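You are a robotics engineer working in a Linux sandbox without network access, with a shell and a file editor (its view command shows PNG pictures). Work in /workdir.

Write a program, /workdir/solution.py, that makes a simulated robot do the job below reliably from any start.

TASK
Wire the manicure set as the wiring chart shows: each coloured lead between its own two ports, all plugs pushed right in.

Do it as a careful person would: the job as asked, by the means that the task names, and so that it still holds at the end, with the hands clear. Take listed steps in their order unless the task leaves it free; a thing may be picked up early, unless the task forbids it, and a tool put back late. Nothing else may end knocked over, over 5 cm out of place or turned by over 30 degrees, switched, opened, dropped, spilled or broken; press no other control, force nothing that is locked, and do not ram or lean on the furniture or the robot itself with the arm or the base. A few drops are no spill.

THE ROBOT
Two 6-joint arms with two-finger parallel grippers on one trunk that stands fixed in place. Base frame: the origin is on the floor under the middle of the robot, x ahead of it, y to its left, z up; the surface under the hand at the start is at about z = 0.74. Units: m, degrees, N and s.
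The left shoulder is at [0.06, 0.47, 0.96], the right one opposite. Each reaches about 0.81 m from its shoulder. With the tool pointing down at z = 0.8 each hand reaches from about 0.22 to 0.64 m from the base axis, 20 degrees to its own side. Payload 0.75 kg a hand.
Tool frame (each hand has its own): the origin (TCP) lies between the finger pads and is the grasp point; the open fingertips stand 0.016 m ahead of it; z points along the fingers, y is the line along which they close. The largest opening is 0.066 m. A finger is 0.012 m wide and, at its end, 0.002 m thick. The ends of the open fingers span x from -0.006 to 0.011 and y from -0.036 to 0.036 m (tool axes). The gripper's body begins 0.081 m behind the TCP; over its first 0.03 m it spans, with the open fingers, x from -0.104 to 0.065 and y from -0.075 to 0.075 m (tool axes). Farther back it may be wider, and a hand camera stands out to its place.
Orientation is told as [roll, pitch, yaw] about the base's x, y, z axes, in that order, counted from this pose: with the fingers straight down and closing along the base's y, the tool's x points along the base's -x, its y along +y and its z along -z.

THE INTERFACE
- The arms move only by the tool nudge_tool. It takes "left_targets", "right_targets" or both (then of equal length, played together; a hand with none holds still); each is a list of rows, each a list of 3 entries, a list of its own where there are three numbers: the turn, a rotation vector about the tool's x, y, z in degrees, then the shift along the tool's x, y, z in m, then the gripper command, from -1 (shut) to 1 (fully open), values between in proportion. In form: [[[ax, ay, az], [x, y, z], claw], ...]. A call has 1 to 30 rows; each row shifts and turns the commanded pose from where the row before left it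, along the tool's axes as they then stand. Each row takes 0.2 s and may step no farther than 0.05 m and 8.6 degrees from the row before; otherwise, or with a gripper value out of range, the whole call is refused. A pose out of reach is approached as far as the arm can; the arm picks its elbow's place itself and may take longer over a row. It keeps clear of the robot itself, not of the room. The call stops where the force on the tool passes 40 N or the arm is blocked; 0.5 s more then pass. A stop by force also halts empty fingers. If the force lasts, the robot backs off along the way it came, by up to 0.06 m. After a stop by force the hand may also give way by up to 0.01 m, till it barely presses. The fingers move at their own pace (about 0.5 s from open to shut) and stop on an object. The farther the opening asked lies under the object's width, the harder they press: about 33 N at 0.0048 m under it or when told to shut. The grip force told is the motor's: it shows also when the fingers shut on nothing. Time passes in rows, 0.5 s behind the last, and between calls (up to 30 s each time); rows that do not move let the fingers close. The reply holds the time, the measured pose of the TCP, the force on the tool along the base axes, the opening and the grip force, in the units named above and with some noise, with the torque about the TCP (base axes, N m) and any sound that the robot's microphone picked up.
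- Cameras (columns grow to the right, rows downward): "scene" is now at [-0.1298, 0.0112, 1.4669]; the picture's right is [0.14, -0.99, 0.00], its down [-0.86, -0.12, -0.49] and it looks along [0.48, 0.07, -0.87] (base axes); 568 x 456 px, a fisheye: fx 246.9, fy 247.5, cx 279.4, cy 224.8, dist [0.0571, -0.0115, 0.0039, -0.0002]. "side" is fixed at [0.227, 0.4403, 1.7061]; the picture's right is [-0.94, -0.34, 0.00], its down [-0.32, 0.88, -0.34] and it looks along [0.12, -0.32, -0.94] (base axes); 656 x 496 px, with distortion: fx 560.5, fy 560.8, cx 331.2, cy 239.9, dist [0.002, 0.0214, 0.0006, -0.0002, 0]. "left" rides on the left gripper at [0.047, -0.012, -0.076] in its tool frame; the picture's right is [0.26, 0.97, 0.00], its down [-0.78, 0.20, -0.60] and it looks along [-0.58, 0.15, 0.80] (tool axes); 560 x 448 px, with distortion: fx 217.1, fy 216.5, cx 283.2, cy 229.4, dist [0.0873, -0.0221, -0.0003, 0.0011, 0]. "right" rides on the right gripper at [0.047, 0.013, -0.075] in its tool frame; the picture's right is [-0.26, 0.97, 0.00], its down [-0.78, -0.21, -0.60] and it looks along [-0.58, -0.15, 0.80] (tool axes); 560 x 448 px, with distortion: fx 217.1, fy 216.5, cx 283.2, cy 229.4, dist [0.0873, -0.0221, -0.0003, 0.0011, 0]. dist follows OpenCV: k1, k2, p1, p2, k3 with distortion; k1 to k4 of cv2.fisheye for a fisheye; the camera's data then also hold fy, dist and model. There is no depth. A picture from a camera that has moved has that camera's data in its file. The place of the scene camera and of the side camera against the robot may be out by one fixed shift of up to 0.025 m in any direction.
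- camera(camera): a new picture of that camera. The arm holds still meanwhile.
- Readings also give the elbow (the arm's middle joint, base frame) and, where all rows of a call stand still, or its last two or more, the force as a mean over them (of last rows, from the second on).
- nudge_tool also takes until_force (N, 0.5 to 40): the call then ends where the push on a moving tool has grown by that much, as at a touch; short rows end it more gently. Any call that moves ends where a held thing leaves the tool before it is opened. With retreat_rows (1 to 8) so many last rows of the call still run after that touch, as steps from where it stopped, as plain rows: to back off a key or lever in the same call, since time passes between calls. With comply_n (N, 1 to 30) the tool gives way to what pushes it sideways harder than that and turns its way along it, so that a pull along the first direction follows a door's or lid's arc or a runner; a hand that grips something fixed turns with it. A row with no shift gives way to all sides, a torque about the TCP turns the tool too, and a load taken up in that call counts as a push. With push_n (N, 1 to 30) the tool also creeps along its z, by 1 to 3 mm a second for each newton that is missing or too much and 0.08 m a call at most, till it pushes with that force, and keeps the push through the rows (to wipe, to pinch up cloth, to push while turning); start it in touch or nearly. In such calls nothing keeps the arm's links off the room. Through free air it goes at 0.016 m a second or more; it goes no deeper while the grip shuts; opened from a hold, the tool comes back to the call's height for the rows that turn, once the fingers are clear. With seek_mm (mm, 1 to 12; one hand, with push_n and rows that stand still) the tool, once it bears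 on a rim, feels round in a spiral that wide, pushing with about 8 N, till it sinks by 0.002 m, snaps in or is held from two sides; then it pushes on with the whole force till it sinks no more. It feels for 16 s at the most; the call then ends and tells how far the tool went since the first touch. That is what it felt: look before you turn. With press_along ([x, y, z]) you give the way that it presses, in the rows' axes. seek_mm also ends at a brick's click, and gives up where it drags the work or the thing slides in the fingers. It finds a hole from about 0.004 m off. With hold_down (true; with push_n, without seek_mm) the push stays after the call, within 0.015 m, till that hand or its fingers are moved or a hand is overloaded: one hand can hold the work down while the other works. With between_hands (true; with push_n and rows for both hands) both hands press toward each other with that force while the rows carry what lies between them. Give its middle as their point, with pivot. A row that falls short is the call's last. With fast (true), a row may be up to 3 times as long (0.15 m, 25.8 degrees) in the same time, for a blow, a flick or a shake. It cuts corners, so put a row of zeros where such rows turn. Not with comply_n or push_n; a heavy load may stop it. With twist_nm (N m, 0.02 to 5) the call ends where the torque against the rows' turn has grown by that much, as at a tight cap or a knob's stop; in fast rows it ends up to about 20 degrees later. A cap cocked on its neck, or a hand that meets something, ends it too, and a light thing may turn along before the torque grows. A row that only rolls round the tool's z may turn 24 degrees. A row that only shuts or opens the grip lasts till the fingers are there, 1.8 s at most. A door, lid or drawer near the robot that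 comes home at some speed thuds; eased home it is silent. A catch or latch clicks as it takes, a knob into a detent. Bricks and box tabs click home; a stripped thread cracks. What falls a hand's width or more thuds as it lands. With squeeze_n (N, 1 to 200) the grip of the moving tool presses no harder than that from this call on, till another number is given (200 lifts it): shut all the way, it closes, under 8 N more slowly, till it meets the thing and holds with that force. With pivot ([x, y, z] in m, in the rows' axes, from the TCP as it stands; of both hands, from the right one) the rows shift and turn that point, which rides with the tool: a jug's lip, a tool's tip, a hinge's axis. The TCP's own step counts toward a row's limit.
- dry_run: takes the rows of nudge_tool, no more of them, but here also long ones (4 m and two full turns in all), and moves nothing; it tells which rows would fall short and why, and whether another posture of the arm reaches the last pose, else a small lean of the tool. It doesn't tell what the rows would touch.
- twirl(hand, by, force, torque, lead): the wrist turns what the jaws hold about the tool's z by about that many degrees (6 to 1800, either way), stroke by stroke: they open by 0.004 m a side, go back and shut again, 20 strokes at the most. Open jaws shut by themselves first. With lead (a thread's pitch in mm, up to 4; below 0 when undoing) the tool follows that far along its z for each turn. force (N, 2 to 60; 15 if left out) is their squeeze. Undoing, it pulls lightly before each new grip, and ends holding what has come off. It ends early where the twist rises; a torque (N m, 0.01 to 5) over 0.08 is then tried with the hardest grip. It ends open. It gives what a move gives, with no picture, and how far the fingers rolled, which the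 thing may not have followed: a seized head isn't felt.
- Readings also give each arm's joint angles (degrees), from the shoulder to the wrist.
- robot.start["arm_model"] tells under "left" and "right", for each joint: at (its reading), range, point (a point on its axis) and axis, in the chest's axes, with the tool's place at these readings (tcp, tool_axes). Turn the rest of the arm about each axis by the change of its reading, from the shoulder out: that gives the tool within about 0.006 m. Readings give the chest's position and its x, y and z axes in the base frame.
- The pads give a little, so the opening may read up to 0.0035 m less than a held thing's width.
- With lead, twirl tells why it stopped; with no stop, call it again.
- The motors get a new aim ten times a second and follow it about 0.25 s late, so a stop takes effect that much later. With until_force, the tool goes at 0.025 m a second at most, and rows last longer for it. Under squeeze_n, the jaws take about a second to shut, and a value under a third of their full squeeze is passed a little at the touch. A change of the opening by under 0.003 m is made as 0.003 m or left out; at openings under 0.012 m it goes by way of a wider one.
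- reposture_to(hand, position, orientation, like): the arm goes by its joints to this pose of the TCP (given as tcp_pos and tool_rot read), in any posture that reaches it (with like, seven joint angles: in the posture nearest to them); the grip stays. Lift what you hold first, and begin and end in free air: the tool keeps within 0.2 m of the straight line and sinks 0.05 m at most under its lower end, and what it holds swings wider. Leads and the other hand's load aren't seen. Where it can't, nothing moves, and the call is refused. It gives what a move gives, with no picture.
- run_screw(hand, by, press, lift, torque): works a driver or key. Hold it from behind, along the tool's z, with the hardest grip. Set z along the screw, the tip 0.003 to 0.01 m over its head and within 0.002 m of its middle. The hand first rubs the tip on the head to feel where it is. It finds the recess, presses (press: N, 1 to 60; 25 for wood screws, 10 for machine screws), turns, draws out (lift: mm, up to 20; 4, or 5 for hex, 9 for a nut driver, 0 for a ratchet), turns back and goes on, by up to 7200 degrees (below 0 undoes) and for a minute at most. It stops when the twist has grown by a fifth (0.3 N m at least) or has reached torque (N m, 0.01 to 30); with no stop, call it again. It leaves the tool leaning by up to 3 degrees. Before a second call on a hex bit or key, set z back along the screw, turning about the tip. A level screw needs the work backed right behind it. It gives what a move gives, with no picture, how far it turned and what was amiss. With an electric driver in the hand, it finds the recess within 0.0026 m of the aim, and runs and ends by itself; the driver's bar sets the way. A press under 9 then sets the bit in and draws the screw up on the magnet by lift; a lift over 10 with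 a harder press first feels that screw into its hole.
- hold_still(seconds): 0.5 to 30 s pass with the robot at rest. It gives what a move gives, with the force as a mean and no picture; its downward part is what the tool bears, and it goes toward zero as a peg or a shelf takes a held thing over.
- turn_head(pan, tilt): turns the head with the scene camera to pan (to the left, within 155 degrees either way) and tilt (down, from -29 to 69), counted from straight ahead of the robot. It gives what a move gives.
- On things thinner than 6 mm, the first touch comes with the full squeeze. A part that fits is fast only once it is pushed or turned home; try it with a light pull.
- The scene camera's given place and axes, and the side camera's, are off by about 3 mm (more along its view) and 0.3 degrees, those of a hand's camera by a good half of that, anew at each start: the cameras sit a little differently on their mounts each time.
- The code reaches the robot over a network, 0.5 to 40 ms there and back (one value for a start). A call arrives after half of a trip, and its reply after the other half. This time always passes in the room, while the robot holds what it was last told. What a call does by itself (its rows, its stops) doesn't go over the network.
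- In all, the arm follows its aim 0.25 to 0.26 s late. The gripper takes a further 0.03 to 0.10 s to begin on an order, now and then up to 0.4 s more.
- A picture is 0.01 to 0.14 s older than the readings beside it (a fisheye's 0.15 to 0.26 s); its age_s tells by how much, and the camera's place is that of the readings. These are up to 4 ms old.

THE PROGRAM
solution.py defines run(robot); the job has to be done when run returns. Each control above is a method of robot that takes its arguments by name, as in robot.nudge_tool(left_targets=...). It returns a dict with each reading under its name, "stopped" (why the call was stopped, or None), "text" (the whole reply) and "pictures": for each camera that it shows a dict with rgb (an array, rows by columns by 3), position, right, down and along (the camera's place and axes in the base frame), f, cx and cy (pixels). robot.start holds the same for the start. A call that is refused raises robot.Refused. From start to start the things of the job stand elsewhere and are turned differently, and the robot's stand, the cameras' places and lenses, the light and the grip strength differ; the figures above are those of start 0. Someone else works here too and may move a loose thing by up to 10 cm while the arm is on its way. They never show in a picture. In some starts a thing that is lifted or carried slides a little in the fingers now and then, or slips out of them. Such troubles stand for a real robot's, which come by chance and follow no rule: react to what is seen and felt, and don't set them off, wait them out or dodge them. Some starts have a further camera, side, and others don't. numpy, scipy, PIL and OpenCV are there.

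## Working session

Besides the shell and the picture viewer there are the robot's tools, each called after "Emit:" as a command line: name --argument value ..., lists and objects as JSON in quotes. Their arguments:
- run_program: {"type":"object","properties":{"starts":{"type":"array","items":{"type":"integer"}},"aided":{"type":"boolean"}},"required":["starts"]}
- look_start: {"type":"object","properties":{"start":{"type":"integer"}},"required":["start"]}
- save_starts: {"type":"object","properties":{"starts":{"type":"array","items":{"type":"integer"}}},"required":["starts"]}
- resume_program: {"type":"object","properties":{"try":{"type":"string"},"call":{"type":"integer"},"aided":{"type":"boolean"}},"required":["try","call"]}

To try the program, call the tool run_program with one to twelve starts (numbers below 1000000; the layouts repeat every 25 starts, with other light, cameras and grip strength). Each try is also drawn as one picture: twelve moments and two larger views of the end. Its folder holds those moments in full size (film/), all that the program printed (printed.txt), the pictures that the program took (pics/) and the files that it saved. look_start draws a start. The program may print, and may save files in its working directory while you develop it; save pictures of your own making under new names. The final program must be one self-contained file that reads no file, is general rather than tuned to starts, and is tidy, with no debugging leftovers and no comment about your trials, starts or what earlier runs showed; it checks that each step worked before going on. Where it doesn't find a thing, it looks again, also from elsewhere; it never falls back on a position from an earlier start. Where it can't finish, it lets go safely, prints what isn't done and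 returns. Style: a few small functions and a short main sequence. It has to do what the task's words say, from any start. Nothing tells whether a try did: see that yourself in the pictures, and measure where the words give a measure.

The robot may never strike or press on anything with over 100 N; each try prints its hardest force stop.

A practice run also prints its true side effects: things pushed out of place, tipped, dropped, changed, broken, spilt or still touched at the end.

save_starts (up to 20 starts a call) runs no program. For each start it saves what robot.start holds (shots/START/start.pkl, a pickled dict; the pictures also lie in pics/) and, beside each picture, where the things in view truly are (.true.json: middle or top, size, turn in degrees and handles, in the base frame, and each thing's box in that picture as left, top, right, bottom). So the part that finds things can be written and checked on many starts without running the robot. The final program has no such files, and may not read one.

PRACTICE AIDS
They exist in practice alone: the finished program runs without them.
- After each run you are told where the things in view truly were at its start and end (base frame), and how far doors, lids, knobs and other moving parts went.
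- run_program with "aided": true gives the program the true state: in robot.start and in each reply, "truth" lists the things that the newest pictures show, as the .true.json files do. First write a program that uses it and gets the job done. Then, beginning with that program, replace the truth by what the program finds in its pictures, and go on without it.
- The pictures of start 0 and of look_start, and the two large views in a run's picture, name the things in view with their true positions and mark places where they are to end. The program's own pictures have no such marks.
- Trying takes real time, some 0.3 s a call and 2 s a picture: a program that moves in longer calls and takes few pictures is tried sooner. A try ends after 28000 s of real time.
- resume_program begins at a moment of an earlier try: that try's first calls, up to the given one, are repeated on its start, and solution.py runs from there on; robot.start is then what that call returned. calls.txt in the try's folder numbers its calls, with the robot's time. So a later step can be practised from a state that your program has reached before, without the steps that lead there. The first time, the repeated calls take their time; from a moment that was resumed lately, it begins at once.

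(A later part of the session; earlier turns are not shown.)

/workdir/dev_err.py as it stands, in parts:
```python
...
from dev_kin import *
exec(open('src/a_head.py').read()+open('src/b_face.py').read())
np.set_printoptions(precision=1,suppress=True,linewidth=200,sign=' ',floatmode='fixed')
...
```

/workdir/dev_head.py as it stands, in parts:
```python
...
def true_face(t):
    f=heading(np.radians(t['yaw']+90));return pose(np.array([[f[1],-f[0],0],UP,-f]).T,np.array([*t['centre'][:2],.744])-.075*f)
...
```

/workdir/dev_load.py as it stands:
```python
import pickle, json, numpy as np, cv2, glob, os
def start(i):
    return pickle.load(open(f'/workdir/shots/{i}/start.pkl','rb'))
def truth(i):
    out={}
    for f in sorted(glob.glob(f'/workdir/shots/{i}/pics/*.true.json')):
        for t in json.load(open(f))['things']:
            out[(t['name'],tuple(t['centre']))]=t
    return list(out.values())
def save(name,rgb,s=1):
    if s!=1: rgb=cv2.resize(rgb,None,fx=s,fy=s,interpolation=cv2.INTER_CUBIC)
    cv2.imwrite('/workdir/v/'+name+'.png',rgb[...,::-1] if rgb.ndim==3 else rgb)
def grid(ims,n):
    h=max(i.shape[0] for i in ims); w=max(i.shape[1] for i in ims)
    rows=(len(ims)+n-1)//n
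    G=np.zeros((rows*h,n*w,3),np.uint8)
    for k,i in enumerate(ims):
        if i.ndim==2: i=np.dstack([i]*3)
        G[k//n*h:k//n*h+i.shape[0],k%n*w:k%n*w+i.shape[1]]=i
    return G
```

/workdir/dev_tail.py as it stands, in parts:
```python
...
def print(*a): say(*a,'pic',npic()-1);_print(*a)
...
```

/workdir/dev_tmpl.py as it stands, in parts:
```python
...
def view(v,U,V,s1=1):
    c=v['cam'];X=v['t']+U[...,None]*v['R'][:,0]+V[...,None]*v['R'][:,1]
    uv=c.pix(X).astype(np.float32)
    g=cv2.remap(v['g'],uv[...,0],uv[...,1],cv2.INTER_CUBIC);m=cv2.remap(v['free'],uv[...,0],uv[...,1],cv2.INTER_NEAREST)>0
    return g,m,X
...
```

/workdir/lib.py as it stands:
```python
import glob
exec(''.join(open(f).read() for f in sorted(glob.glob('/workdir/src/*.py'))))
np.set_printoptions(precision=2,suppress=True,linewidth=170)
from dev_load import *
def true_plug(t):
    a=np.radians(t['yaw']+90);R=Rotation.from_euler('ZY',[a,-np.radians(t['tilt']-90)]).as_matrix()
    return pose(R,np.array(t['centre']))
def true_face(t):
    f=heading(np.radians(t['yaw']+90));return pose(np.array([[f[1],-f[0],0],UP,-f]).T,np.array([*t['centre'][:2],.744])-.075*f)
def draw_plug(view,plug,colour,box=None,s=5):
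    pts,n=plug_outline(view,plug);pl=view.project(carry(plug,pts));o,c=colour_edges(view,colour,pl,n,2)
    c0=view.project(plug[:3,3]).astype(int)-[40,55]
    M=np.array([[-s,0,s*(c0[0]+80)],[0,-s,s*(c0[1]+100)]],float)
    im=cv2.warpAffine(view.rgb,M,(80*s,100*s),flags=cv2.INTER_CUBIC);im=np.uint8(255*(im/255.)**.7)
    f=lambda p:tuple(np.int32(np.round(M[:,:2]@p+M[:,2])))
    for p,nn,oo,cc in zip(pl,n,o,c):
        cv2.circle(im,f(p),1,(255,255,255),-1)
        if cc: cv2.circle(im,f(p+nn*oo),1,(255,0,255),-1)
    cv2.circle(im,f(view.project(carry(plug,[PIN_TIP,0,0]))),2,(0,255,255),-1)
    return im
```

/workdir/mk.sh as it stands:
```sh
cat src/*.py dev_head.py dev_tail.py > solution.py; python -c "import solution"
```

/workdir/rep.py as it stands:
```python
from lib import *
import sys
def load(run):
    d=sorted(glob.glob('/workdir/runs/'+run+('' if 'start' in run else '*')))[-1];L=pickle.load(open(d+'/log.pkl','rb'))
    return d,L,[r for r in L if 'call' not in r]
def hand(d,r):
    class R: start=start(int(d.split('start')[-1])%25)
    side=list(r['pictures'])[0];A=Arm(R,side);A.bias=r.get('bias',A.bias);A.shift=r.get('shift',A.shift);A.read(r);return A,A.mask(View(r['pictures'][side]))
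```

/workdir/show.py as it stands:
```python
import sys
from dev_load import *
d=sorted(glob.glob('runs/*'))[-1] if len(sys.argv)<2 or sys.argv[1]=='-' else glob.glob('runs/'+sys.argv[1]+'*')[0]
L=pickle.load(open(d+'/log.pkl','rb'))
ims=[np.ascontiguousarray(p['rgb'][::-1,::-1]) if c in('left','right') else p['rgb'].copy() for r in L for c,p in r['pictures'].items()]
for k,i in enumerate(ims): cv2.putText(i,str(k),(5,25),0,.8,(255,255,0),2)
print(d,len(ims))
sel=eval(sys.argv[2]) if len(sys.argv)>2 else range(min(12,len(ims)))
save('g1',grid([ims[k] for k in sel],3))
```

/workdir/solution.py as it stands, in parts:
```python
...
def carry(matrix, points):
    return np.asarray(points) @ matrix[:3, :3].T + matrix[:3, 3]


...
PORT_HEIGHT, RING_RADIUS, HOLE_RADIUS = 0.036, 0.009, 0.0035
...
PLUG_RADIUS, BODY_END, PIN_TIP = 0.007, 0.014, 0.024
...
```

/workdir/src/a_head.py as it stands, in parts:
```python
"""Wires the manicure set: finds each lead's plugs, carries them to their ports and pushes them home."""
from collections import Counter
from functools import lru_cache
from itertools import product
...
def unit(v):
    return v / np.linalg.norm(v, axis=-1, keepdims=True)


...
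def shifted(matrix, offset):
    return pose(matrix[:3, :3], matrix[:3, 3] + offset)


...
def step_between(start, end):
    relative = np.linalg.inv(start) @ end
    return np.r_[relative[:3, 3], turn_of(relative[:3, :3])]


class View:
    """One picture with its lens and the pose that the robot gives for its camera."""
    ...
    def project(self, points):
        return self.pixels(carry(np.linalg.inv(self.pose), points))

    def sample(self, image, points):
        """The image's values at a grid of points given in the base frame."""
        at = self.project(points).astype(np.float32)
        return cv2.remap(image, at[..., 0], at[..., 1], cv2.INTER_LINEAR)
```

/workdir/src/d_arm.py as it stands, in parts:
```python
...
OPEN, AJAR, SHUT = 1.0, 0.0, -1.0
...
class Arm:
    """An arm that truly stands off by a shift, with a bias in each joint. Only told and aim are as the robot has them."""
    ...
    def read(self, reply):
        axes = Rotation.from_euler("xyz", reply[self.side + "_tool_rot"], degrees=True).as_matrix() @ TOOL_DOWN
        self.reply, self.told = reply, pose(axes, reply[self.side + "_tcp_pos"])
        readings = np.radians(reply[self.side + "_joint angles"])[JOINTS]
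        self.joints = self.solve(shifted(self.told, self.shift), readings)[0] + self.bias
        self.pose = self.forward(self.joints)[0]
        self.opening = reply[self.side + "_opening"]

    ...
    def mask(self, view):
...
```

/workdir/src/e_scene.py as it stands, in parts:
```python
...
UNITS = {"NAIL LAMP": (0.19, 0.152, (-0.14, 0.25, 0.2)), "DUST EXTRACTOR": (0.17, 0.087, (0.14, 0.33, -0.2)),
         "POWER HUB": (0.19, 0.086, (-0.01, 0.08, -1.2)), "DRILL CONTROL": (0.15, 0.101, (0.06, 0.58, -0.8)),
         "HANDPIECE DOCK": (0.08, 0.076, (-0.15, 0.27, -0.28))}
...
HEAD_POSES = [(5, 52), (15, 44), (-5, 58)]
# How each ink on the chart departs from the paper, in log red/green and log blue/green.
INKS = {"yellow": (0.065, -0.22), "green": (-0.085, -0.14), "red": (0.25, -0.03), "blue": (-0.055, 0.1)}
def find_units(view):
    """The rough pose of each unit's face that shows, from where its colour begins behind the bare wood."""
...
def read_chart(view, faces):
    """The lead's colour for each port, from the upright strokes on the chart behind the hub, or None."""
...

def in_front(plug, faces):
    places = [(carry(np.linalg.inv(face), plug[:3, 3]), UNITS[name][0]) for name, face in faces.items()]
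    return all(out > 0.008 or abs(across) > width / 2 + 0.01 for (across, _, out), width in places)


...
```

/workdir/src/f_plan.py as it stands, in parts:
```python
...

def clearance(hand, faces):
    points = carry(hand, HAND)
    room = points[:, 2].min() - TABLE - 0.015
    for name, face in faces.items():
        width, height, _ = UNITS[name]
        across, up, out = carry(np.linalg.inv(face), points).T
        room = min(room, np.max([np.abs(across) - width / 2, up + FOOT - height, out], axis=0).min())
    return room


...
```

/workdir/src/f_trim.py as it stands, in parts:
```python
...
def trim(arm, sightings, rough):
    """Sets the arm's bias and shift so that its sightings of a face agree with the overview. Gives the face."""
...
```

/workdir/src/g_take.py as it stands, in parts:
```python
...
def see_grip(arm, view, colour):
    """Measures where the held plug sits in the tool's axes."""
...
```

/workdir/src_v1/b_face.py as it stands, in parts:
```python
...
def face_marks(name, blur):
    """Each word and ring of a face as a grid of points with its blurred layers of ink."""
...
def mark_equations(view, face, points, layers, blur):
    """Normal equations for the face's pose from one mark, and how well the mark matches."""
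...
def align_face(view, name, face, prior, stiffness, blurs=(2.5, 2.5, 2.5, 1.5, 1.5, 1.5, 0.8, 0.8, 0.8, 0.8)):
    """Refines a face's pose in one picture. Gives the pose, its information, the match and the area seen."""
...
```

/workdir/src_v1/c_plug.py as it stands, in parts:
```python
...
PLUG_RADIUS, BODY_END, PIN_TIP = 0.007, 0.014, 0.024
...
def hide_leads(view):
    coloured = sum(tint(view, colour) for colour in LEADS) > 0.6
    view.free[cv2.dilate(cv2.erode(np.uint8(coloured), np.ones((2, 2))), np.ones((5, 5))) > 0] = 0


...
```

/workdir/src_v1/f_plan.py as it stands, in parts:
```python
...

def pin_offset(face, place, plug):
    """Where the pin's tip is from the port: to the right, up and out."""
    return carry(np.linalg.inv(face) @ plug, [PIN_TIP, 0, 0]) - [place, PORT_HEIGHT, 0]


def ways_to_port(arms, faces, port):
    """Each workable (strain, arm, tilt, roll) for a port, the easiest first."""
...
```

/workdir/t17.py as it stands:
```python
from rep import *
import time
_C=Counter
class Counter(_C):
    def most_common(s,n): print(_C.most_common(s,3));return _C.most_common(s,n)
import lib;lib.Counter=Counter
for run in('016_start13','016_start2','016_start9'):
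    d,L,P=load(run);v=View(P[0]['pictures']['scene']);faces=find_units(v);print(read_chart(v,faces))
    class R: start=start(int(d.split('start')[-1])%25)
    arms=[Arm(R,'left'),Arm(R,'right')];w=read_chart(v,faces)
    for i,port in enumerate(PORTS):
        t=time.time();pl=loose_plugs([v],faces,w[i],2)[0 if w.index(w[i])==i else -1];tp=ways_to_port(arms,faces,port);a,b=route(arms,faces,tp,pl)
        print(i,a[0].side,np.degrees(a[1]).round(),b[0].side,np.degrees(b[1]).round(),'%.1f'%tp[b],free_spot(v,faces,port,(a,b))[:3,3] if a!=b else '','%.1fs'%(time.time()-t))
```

```bash
cd /workdir; cat > t18.py <<'EOF'
from rep import *
for run in('016_start13',):
    d,L,P=load(run);view=View(P[0]['pictures']['scene']);faces=find_units(view)
    left, up = np.meshgrid(np.arange(0.35, -0.35, -0.002), np.arange(0.08, 0.32, 0.002))
    sheet = view.sample(np.float32(view.rgb), faces["POWER HUB"][:3, 3] + np.dstack([0.2 + up / 4, left, up]))
    sheet = np.log(cv2.blur(sheet, (1, 7)) + 4)
    ink, inks = sheet - cv2.morphologyEx(sheet, cv2.MORPH_CLOSE, np.ones((1, 21))), np.array(list(INKS.values()))
    along = cv2.blur(ink[..., ::2] - ink[..., 1:2], (3, 1)) @ unit(inks).T
    kind = along.argmax(-1)
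    strength = along.max(-1) / np.linalg.norm(inks, axis=1)[kind]
    for row, peaks in enumerate((strength == cv2.dilate(strength, np.ones((1, 11)))) & (strength > 0.3)):
        if 45<row<75 and row%3==0: print(row,' '.join('%d%s%.1f'%(c,'ygrb'[kind[row,c]],strength[row,c]) for c in np.flatnonzero(peaks)))
EOF
python3 t18.py
```

```text
48 101y0.9 141b0.4 164b0.5 179y1.0 191r1.0 212r0.8 230g0.8 251g0.8 269y0.6
51 101y0.9 140b0.5 165b0.5 179y1.0 191r1.0 212r0.8 230g0.8 251g0.9 269y0.6
54 101y0.9 141b0.5 165b0.6 179y1.0 191r1.0 213r0.8 230g0.8 251g0.9 269y0.6
57 101y0.9 142b0.3 166b0.7 179y1.0 192r1.0 213r0.9 229g0.7 251g1.0 269y0.6
60 101y0.9 142b0.4 167b1.0 179y1.1 192r1.1 213r1.0 229g0.9 251g1.1 269y0.5
63 102y0.8 142b0.5 167b1.0 180y1.1 192r1.2 213r1.3 229g1.0 251g1.2 269y0.5
66 102y0.5 143b0.4 167b0.6 180y0.9 192r0.9 213r1.0 229g0.9 251g1.0 268y0.5
69 73b0.3 180y0.5 192r0.5 213r0.5 230g0.4 251g0.5 268y0.5
72 268y0.5
```

```bash
cd /workdir; cat > t18.py <<'EOF'
from rep import *
import lib
_C=Counter
class Counter(_C):
    def most_common(s,n): print([(''.join(c[0] for c in w),k) for w,k in _C.most_common(s,3)]);return _C.most_common(s,n)
lib.Counter=Counter
for run in('016_start13','016_start2','016_start9'):
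    d,L,P=load(run);view=View(P[0]['pictures']['scene']);faces=find_units(view);print(run);read_chart(view,faces)
    for k in(8,9,10):
        A,v=hand(d,P[k]);S0=[s for a,b,s in pickle.load(open('sight16.pkl','rb')) if a==run and b=='left'][0];trim(A,[(s[1],s[2]) for s in S0[:4]],faces['DUST EXTRACTOR'])
        v=A.mask(View(P[k]['pictures']['left']));read_chart(v,faces)
EOF
python3 t18.py
```

```text
016_start13
[('ybbyrrgg', 1)]
[('ybbyrrgg', 7)]
[('ybbyrrgg', 13), ('yyrrggbb', 2), ('ybyrrggb', 1)]
[('bbyrrggy', 3)]
016_start2
[('ybbyrrgg', 25)]
[]
[]
[('bbyrrggy', 22)]
016_start9
[('ybbyrrgg', 17)]
[]
[('ybbyrrgg', 19)]
[('ybbyrrgg', 23)]
```

```bash
cd /workdir; python3 - <<'EOF'
s=open('src/e_scene.py').read()
a=s.index("    sheet = np.log(cv2.blur");b=s.index("def in_front")
s=s[:a]+'''    sheet = np.log(cv2.blur(sheet, (1, 13)) + 4)
    ink, inks = sheet - cv2.morphologyEx(sheet, cv2.MORPH_CLOSE, np.ones((1, 21))), np.array(list(INKS.values()))
    along = cv2.blur(ink[..., ::2] - ink[..., 1:2], (3, 1)) @ unit(inks).T
    kind = along.argmax(-1)
    combs = np.array([np.rint(first + CHART_PLACES * width) for width in range(120, 190) for first in range(350 - width)], int)
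    strokes = np.clip(along.max(-1) / np.linalg.norm(inks, axis=1)[kind], 0, 1.5)[:, combs]
    row, comb = np.unravel_index(strokes.prod(-1).argmax(), strokes.shape[:2])
    wiring = [list(INKS)[index] for index in kind[row, combs[comb]]]
    return wiring if strokes[row, comb].min() > 0.25 and all(wiring.count(colour) == 2 for colour in INKS) else None


'''+s[b:]
s=s.replace("# How each ink","# Where the chart draws the ports, from the first to the last.\nCHART_PLACES = np.array([0, 0.272, 0.433, 0.522, 0.607, 0.744, 0.854, 1])\n# How each ink")
open('src/e_scene.py','w').write(s)
s=open('src/a_head.py').read()
s=s.replace("from collections import Counter\n","")
open('src/a_head.py','w').write(s)
EOF
sed -i '/_C\b\|class Counter\|lib.Counter/d' t17.py; sh mk.sh; python3 t17.py; python3 - <<'EOF'
import sys; sys.path.insert(0,'/workdir')
from rep import *
for i in range(25):
    v=View(start(i)['pictures']['scene']);T={t['name'].upper():shifted(true_face(t),[.015,0,0]) for t in truth(i) if t['name'].upper() in UNITS}
    w=read_chart(v,T) if 'POWER HUB' in T else None;print(w and ''.join(c[0] for c in w),end=' ')
EOF
```

```text
['yellow', 'blue', 'blue', 'yellow', 'red', 'red', 'green', 'green']
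0 left 18.0 left 18.0 0.0  1.0s
1 left 18.0 left 18.0 0.0  1.0s
2 left 18.0 left 18.0 0.2  1.0s
3 left 18.0 left 18.0 0.5  1.0s
4 right 18.0 left 18.0 1.1 [0.45 0.01 0.75] 2.2s
5 right 24.0 right 24.0 5.7  1.0s
6 left 12.0 right 24.0 2.5 [ 0.47 -0.02  0.75] 2.2s
7 right 30.0 right 30.0 0.9  1.1s
['yellow', 'blue', 'blue', 'yellow', 'red', 'red', 'green', 'green']
0 left 18.0 left 18.0 0.1  1.1s
1 left 18.0 left 18.0 0.0  1.0s
2 left 24.0 left 24.0 0.5  0.9s
3 left 24.0 left 24.0 1.3  0.9s
4 right 24.0 right 24.0 3.4  0.9s
5 right 18.0 right 18.0 0.6  0.9s
6 left 12.0 right 18.0 0.1 [ 0.42 -0.03  0.75] 2.4s
7 right 18.0 right 18.0 0.0  0.9s
['yellow', 'blue', 'blue', 'yellow', 'red', 'red', 'green', 'green']
0 left 12.0 left 12.0 1.2  1.0s
1 left 12.0 left 12.0 0.4  1.0s
2 left 12.0 left 12.0 0.5  0.9s
3 left 18.0 left 18.0 0.4  0.8s
4 right 12.0 right 12.0 3.2  0.8s
5 right 18.0 right 18.0 0.5  0.9s
6 right 30.0 right 30.0 0.9  0.9s
7 right 18.0 right 18.0 0.0  1.0s
None None None None None None ybbyrrgg ybbyrrgg ybbyrrgg ybbyrrgg None None None None None ybbyrrgg None ybbyrrgg ybbyrrgg ybbyrrgg None None ybbyrrgg ybbyrrgg ybbyrrgg 
```

Emit:
run_program --starts '[9,0]' --aided true

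```text
start 9: the program ran to its end; ended at 82 s after 61 calls; force stops 0; side effects: none; picture: runs/018_start9/film.png
truly, at the start (base frame, m): yellow lead middle [0.263, 0.284, 0.733]; yellow plug middle [0.385, 0.457, 0.747], turned -87.0 degrees; yellow plug middle [0.4, 0.122, 0.747], turned -88.0 degrees; blue lead middle [0.324, 0.305, 0.743]; blue plug middle [0.436, 0.325, 0.747], turned -118.0 degrees; blue plug middle [0.371, 0.201, 0.747], turned -118.0 degrees; green lead middle [0.363, -0.04, 0.743]; green plug middle [0.441, 0.042, 0.747], turned -72.0 degrees; green plug middle [0.474, -0.062, 0.747], turned -72.0 degrees; red lead middle [0.308, -0.273, 0.743]; red plug middle [0.367, -0.176, 0.747], turned -60.0 degrees; red plug middle [0.421, -0.272, 0.747], turned -60.0 degrees; drill control middle [0.605, -0.135, 0.79], turned -90.0 degrees; power hub middle [0.586, 0.073, 0.783], turned -89.0 degrees; dust extractor middle [0.605, 0.275, 0.784], turned -90.0 degrees; handpiece dock middle [0.598, -0.27, 0.848], turned -87.0 degrees
truly, at the end (base frame, m): yellow lead middle [0.262, 0.268, 0.73]; yellow plug middle [0.399, 0.121, 0.747], turned -87.0 degrees; blue lead middle [0.324, 0.305, 0.743]; blue plug middle [0.436, 0.325, 0.747], turned -118.0 degrees; blue plug middle [0.371, 0.201, 0.747], turned -118.0 degrees; green lead middle [0.363, -0.04, 0.743]; green plug middle [0.441, 0.042, 0.747], turned -72.0 degrees; green plug middle [0.474, -0.062, 0.747], turned -72.0 degrees; red lead middle [0.308, -0.273, 0.743]; red plug middle [0.421, -0.272, 0.747], turned -60.0 degrees; nail lamp middle [0.594, 0.49, 0.816], turned -87.0 degrees; dust extractor middle [0.605, 0.275, 0.784], turned -90.0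 degrees; handpiece dock middle [0.598, -0.27, 0.848], turned -87.0 degrees
~~~~~~~^^
  File "solution.py", line 968, in run
    if self.line_up((0.05, 0.035, 0.022, 0.013, 0.007, 0.003)[2 * bool(attempt):]):
       ~~~~~~~~~~~~^^^^^^^^^^^^^^^^^^^^^^^^^^^^^^^^^^^^^^^^^^^^^^^^^^^^^^^^^^^^^^^
  File "solution.py", line 1132, in g
    r=f(*a,**k)
  File "solution.py", line 937, in line_up
    return np.linalg.norm(self.offset()[:2]) < 0.002
                          ~~~~~~~~~~~^^
  File "solution.py", line 905, in offset
    return pin_offset(self.faces[self.name], self.place, self.arm.pose @ self.grip())
           ^^^^^^^^^^
NameError: name 'pin_offset' is not defined

cpu 23 tries 1

start 0: the program ran to its end; ended at 146 s after 124 calls; force stops 1, the hardest at 40 N; side effects: none; picture: runs/018_start0/film.png
truly, at the start (base frame, m): yellow lead middle [0.272, 0.302, 0.742]; yellow plug middle [0.393, 0.478, 0.747], turned -87.0 degrees; yellow plug middle [0.41, 0.139, 0.747], turned -87.0 degrees; blue lead middle [0.311, 0.393, 0.743]; blue plug middle [0.425, 0.401, 0.747], turned -124.0 degrees; blue plug middle [0.348, 0.285, 0.747], turned -124.0 degrees; green lead middle [0.311, 0.019, 0.743]; green plug middle [0.417, 0.061, 0.747], turned -97.0 degrees; green plug middle [0.402, -0.048, 0.747], turned -97.0 degrees; red lead middle [0.284, -0.07, 0.744]; red plug middle [0.371, 0.008, 0.747], turned -75.0 degrees; red plug middle [0.389, -0.104, 0.747], turned -75.0 degrees; drill control middle [0.534, -0.078, 0.79], turned -89.0 degrees; power hub middle [0.545, 0.121, 0.783], turned -90.0 degrees; dust extractor middle [0.554, 0.336, 0.784], turned -89.0 degrees; handpiece dock middle [0.53, -0.226, 0.848], turned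 -86.0 degrees
truly, at the end (base frame, m): yellow lead middle [0.276, 0.298, 0.742]; yellow plug middle [0.393, 0.478, 0.747], turned -87.0 degrees; yellow plug middle [0.411, 0.145, 0.747], turned -82.0 degrees; blue lead middle [0.311, 0.393, 0.743]; blue plug middle [0.425, 0.401, 0.747], turned -124.0 degrees; green lead middle [0.311, 0.019, 0.743]; green plug middle [0.417, 0.061, 0.747], turned -97.0 degrees; green plug middle [0.402, -0.048, 0.747], turned -97.0 degrees; red lead middle [0.284, -0.07, 0.744]; red plug middle [0.371, 0.008, 0.747], turned -75.0 degrees; red plug middle [0.389, -0.104, 0.747], turned -75.0 degrees; nail lamp middle [0.555, 0.535, 0.816], turned -90.0 degrees; dust extractor middle [0.554, 0.336, 0.784], turned -89.0 degrees; handpiece dock middle [0.53, -0.226, 0.848], turned -86.0 degrees
Trouble: the fingers did not close on the yellow plug
Trouble: the power hub is not where it was
~~~~~~~^^
  File "solution.py", line 968, in run
    if self.line_up((0.05, 0.035, 0.022, 0.013, 0.007, 0.003)[2 * bool(attempt):]):
       ~~~~~~~~~~~~^^^^^^^^^^^^^^^^^^^^^^^^^^^^^^^^^^^^^^^^^^^^^^^^^^^^^^^^^^^^^^^
  File "solution.py", line 1132, in g
    r=f(*a,**k)
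  File "solution.py", line 937, in line_up
    return np.linalg.norm(self.offset()[:2]) < 0.002
                          ~~~~~~~~~~~^^
  File "solution.py", line 905, in offset
    return pin_offset(self.faces[self.name], self.place, self.arm.pose @ self.grip())
           ^^^^^^^^^^
NameError: name 'pin_offset' is not defined

cpu 23 tries 3
```

```bash
cd /workdir; python3 - <<'EOF'
s=open('src/f_plan.py').read()
s=s.replace('''def clearance(''','''def pin_offset(face, place, plug):
    """Where the pin's tip is from the port: to the right, up and out."""
    return carry(np.linalg.inv(face) @ plug, [PIN_TIP, 0, 0]) - [place, PORT_HEIGHT, 0]


def clearance(''')
open('src/f_plan.py','w').write(s)
EOF
sh mk.sh; python3 -m pyflakes solution.py 2>&1 | head; grep -v '^ *File\|devfail\|^    ' runs/018_start0/dev.txt | head -40; python3 show.py 018_start0 "[12,13,14,15,16,17,18,19,20]"
```

```text
python3.13: No module named pyflakes
chart ['yellow', 'blue', 'blue', 'yellow', 'red', 'red', 'green', 'green']
cal left True [-0.0 0.1 -0.4 2.4 -2.2 -1.8] [5.3 16.6 1.5]
cal right True [-0.1 0.2 -0.1 -0.5 -0.9 0.8] [15.7 1.0 0.9]
PORT 3 yellow attempt 0 call 26 pic 11
 inspect 12 l POWER m0.95 a37 depth None s0.00
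 sight 13 l [422.7 151.2 745.9] yaw 2 pitch -1 moved [0.7 11.2 -1.1] s0.77
 sight 14 l [422.1 151.0 747.4] yaw 2 pitch -1 moved [-0.7 -0.2 1.5] s0.76
   ! 38 ['stopped in row 1 (left hand): the force on the tool passed its limit a']
Trouble: the fingers did not close on the yellow plug pic 14
PORT 3 yellow attempt 1 call 42 pic 15
 inspect 16 l POWER m0.95 a37 depth None s0.00
 sight 17 l [422.1 153.9 746.0] yaw 3 pitch -1 moved [-1.9 9.9 -1.0] s0.79
 sight 18 l [421.5 153.4 747.0] yaw 3 pitch -1 moved [-0.5 -0.4 1.0] s0.76
 took 19 left tilt 18 0.0124 [-1.7 0.8 0.9] [-1.0 -0.4] s0.46
Trouble: the power hub is not where it was pic 25
 laid left [417.2 152.5 759.3]
PORT 3 yellow attempt 2 call 77 pic 26
 inspect 31 l POWER m0.95 a37 depth None s0.47
 sight 32 l [420.2 155.9 745.6] yaw 5 pitch -1 moved [0.2 1.9 -1.4] s0.77
 sight 33 l [419.8 156.2 747.2] yaw 5 pitch -1 moved [-0.3 0.3 1.6] s0.76
 took 34 left tilt 18 0.0126 [-1.1 1.1 0.2] [-0.5 -0.2] s0.46
 laid left [414.9 155.9 759.5]
Traceback (most recent call last):
NameError: name 'pin_offset' is not defined

runs/018_start0 41
```

View /workdir/v/g1.png

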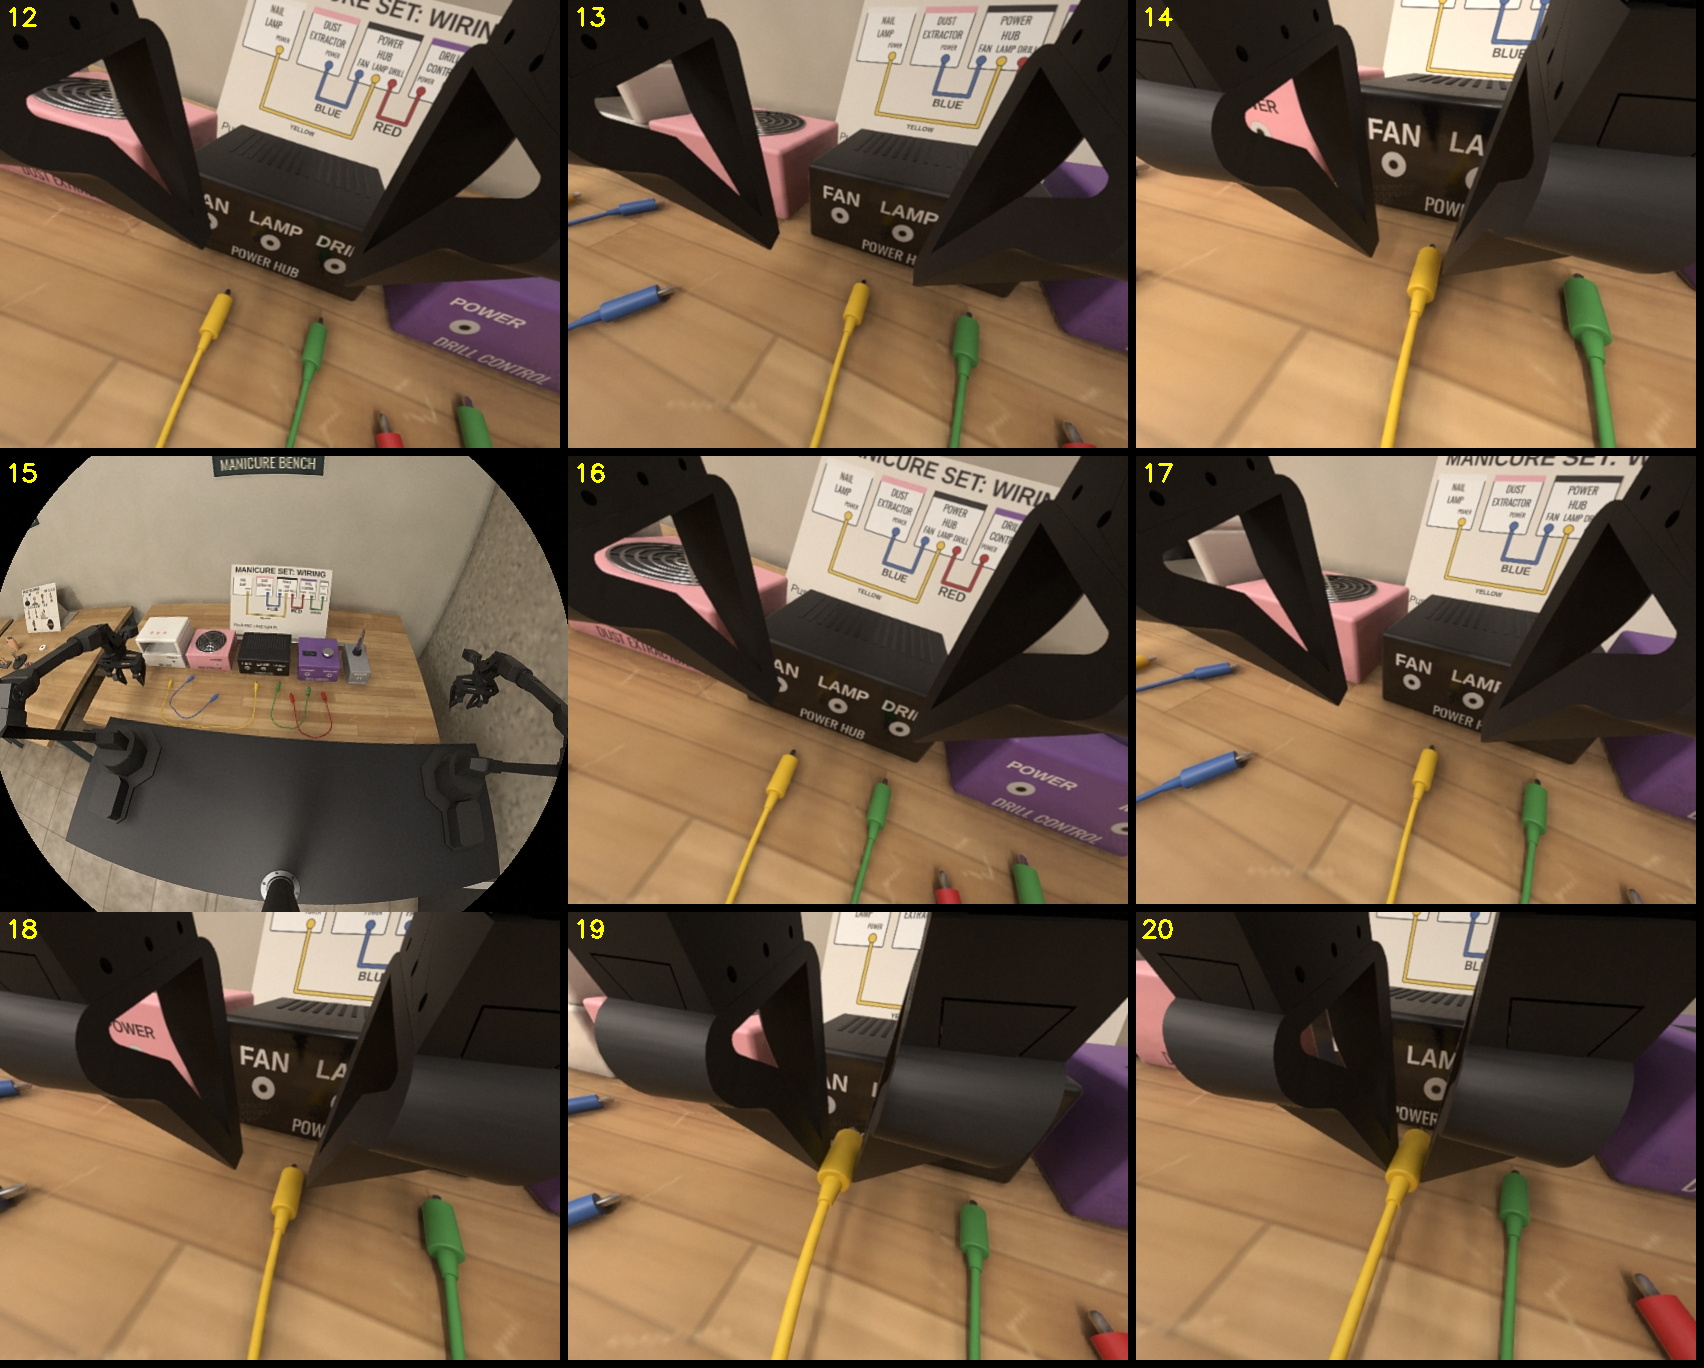

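```bash
cd /workdir; python3 - <<'EOF'
from rep import *
d,L,P=load('018_start0')
for n in range(32,40):
    r=L[n];print(n,'call' in r and len(list(r['call'][1].values())[0]),np.array(r['left_tcp_pos'])*1e3,r['left_contact_force'],r['left_opening'],r['stopped'])
EOF
```

```text
32 2 [393.8 157.3 806.4] [1.0, -1.7, 4.5] 0.033 None
33 3 [404.1 151.7 783.5] [-9.5, 8.9, 4.4] 0.033 None
34 False [404.1 151.7 783.5] [-9.5, 8.9, 4.4] 0.033 None
35 2 [407.3 147.6 770.7] [-7.8, 8.4, 5.0] 0.033 None
36 3 [411.4 144.  757.9] [-11.5, 11.3, 10.4] 0.0334 None
37 2 [412.7 144.8 758.1] [5.1, -4.3, -0.5] 0.0252 stopped in row 1 (left hand): the force on the tool passed its limit at 40 N (the readings are from after the stop); the commanded pose is now the measured one
38 1 [411.  146.5 758.2] [8.6, -9.8, -2.1] 0.0124 None
39 2 [411.2 148.1 758.4] [-3.0, 4.0, 1.1] 0.033 None
```

```bash
cd /workdir; cat > t19.py <<'EOF'
from rep import *
d,L,P=load('018_start0');face=P[16]['face'];name='POWER HUB';ims=[]
for k in range(20,26):
    A,v=hand(d,P[k]);A.claw=SHUT;A.held=P[19]['held'];see_grip(A,v,'yellow');hide_leads(v)
    corners = [(x, y * r, z * r) for x, r in ((0, 0.007), (BODY_END, 0.007), (PIN_TIP, 0.003)) for y in (-1, 1) for z in (-1, 1)]
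    cv2.fillConvexPoly(v.free, cv2.convexHull(np.int32(v.project(carry(A.pose @ A.held, corners)))), 0)
    st=np.diag(1 / np.array([0.004, 0.004, 0.004, 0.01, 0.01, 0.01]) ** 2)
    f,_,m,a=align_face(v,name,face,face,st);print(k,m,a,step_between(face,f)[:3]*1e3,[e and (round(e[2],2),int(e[3])) for e in [mark_equations(v,f,*mk,.8) for mk in face_marks(name,.8)]])
    if m>.75: face=f
    im=v.rgb.copy();im[v.free==0]=im[v.free==0]//2+[0,60,0]
    ims.append(cv2.resize(im[::-1,::-1][110:290,200:380],None,fx=3,fy=3,interpolation=cv2.INTER_CUBIC))
save('g1',grid(ims,3))
EOF
python3 t19.py
```

```text
20 0.8331540730213238 0.0015557499999999998 [-0.97  0.07 -0.63] [None, (np.float64(0.79), 2214), None, (np.float64(0.83), 1611), None, (np.float64(0.87), 2398), None]
21 0.842779753762667 0.0012495 [-0.56 -0.45 -0.25] [None, (np.float64(0.8), 1883), None, (np.float64(0.83), 735), None, (np.float64(0.88), 2381), None]
22 0.818056710929641 0.0010165 [ 0.26 -0.41 -0.69] [None, (np.float64(0.79), 1613), None, (np.float64(0.32), 219), None, (np.float64(0.89), 2233), None]
23 0.762442202888308 0.00068875 [-0.11 -0.73 -1.1 ] [None, (np.float64(0.69), 1098), None, None, None, (np.float64(0.81), 1657), None]
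24 0.7108864340744346 0.00051725 [-0.68 -2.02 -2.4 ] [None, (np.float64(0.52), 910), None, None, None, (np.float64(0.86), 1162), None]
25 0.6030296027622213 0.000377 [-2.48  2.1  -1.25] [None, (np.float64(0.44), 884), None, None, None, (np.float64(0.82), 619), None]
```

View /workdir/v/g1.png

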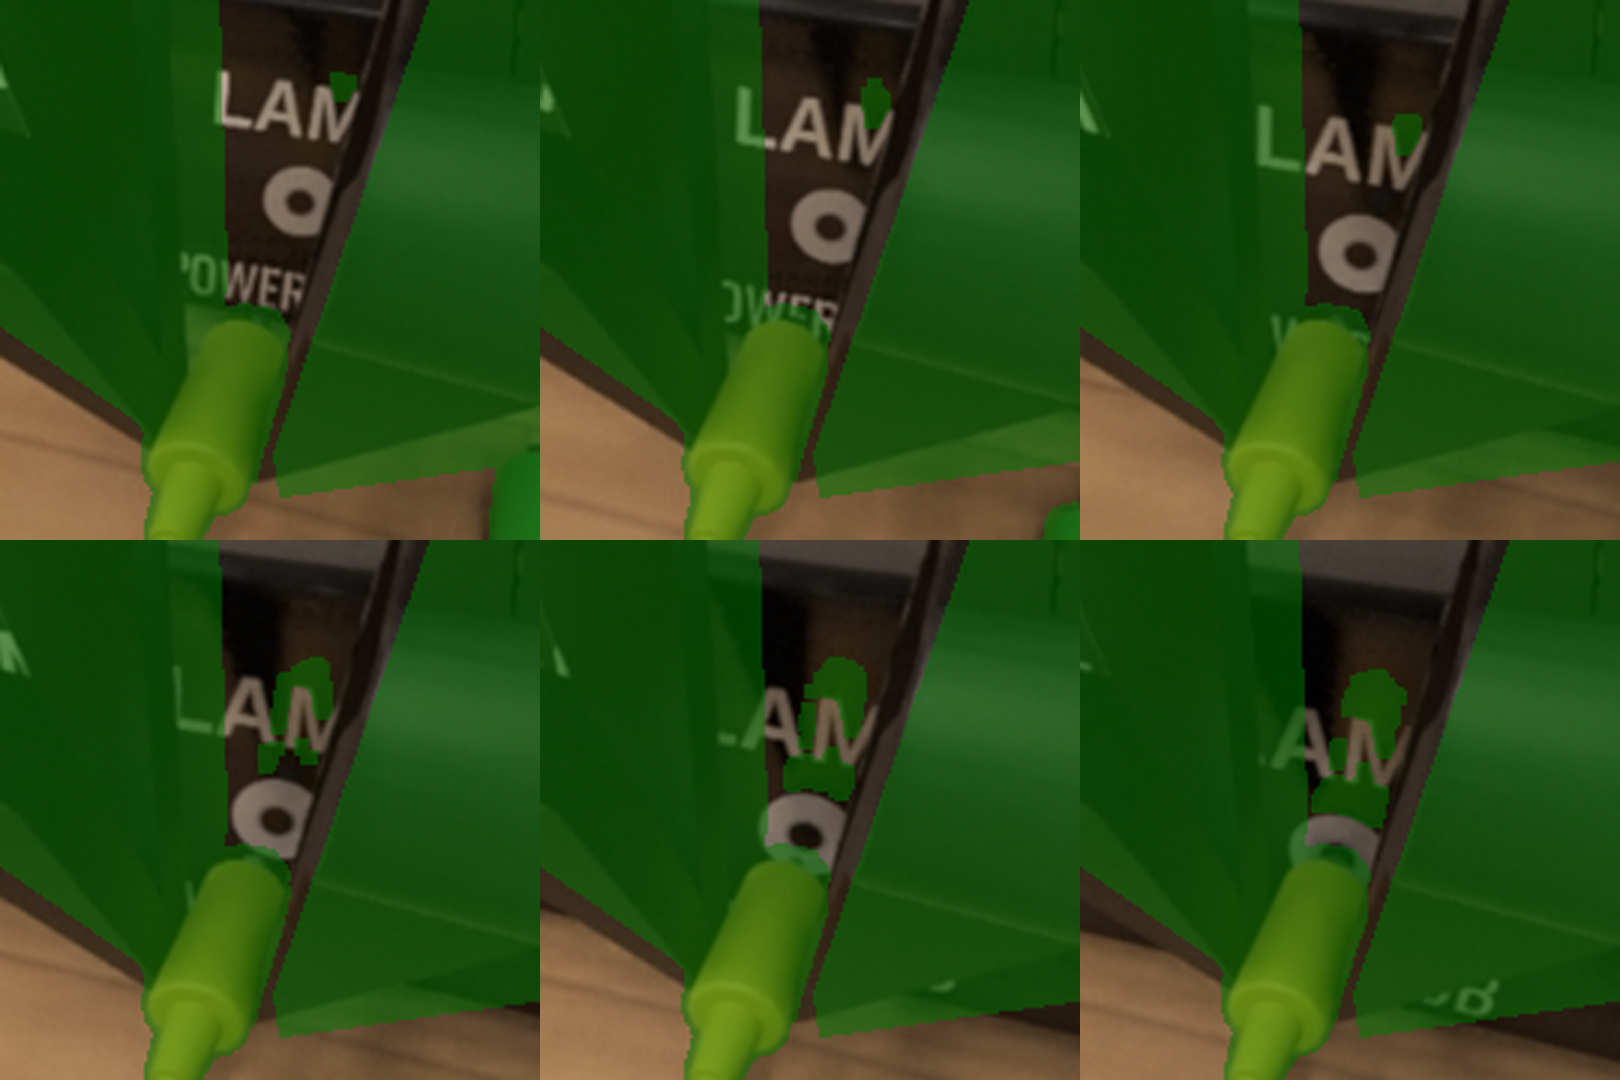

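```bash
cd /workdir; python3 - <<'EOF'
from rep import *
for side in('left','right'):
    X=[]
    for i in range(25):
        s=start(i);v=View(s['pictures'][side])
        class R: start=s
        A=Arm(R,side);M=np.linalg.inv(A.told)@v.pose
        if i==0:M0=M
        X.append(np.r_[v.grey.shape,v.focal[0],v.centre,v.dist[0],M[:3,3]*1e3,np.degrees(step_between(M0,M)[3:])])
    X=np.array(X);print(side,X.mean(0),'\n',X.std(0),'\n',X[0],'\n',X[9])
ims=[]
for i in (0,9,2,13,5,7):
    s=start(i)
    for side in('left','right'):
        class R: start=s
        A=Arm(R,side);v=A.mask(View(s['pictures'][side]));im=np.uint8(255*(v.rgb/255)**.6)
        im[cv2.morphologyEx(v.free,cv2.MORPH_GRADIENT,np.ones((2,2)))>0]=(0,255,0);ims.append(im[::-1,::-1][:330,60:500].copy())
save('g1',grid(ims,4))
EOF
```

```text
left [448.   560.   217.1  283.2  229.4    0.09  47.11 -12.48 -76.31  -0.09  -0.01  -0.18] 
 [0.   0.   0.   0.   0.   0.   0.2  0.19 0.2  0.05 0.05 0.06] 
 [448.   560.   217.1  283.2  229.4    0.09  47.03 -12.53 -76.32   0.    -0.     0.  ] 
 [448.   560.   217.1  283.2  229.4    0.09  47.23 -12.6  -75.84  -0.15   0.04  -0.2 ]
right [448.   560.   217.1  283.2  229.4    0.09  47.12  12.25 -74.16  -0.09   0.05  -0.09] 
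 [0.   0.   0.   0.   0.   0.   1.1  1.14 0.22 0.05 0.05 0.04] 
 [448.   560.   217.1  283.2  229.4    0.09  48.62  12.98 -74.04   0.    -0.    -0.  ] 
 [448.   560.   217.1  283.2  229.4    0.09  48.25  11.59 -74.43  -0.18   0.13  -0.13]
```

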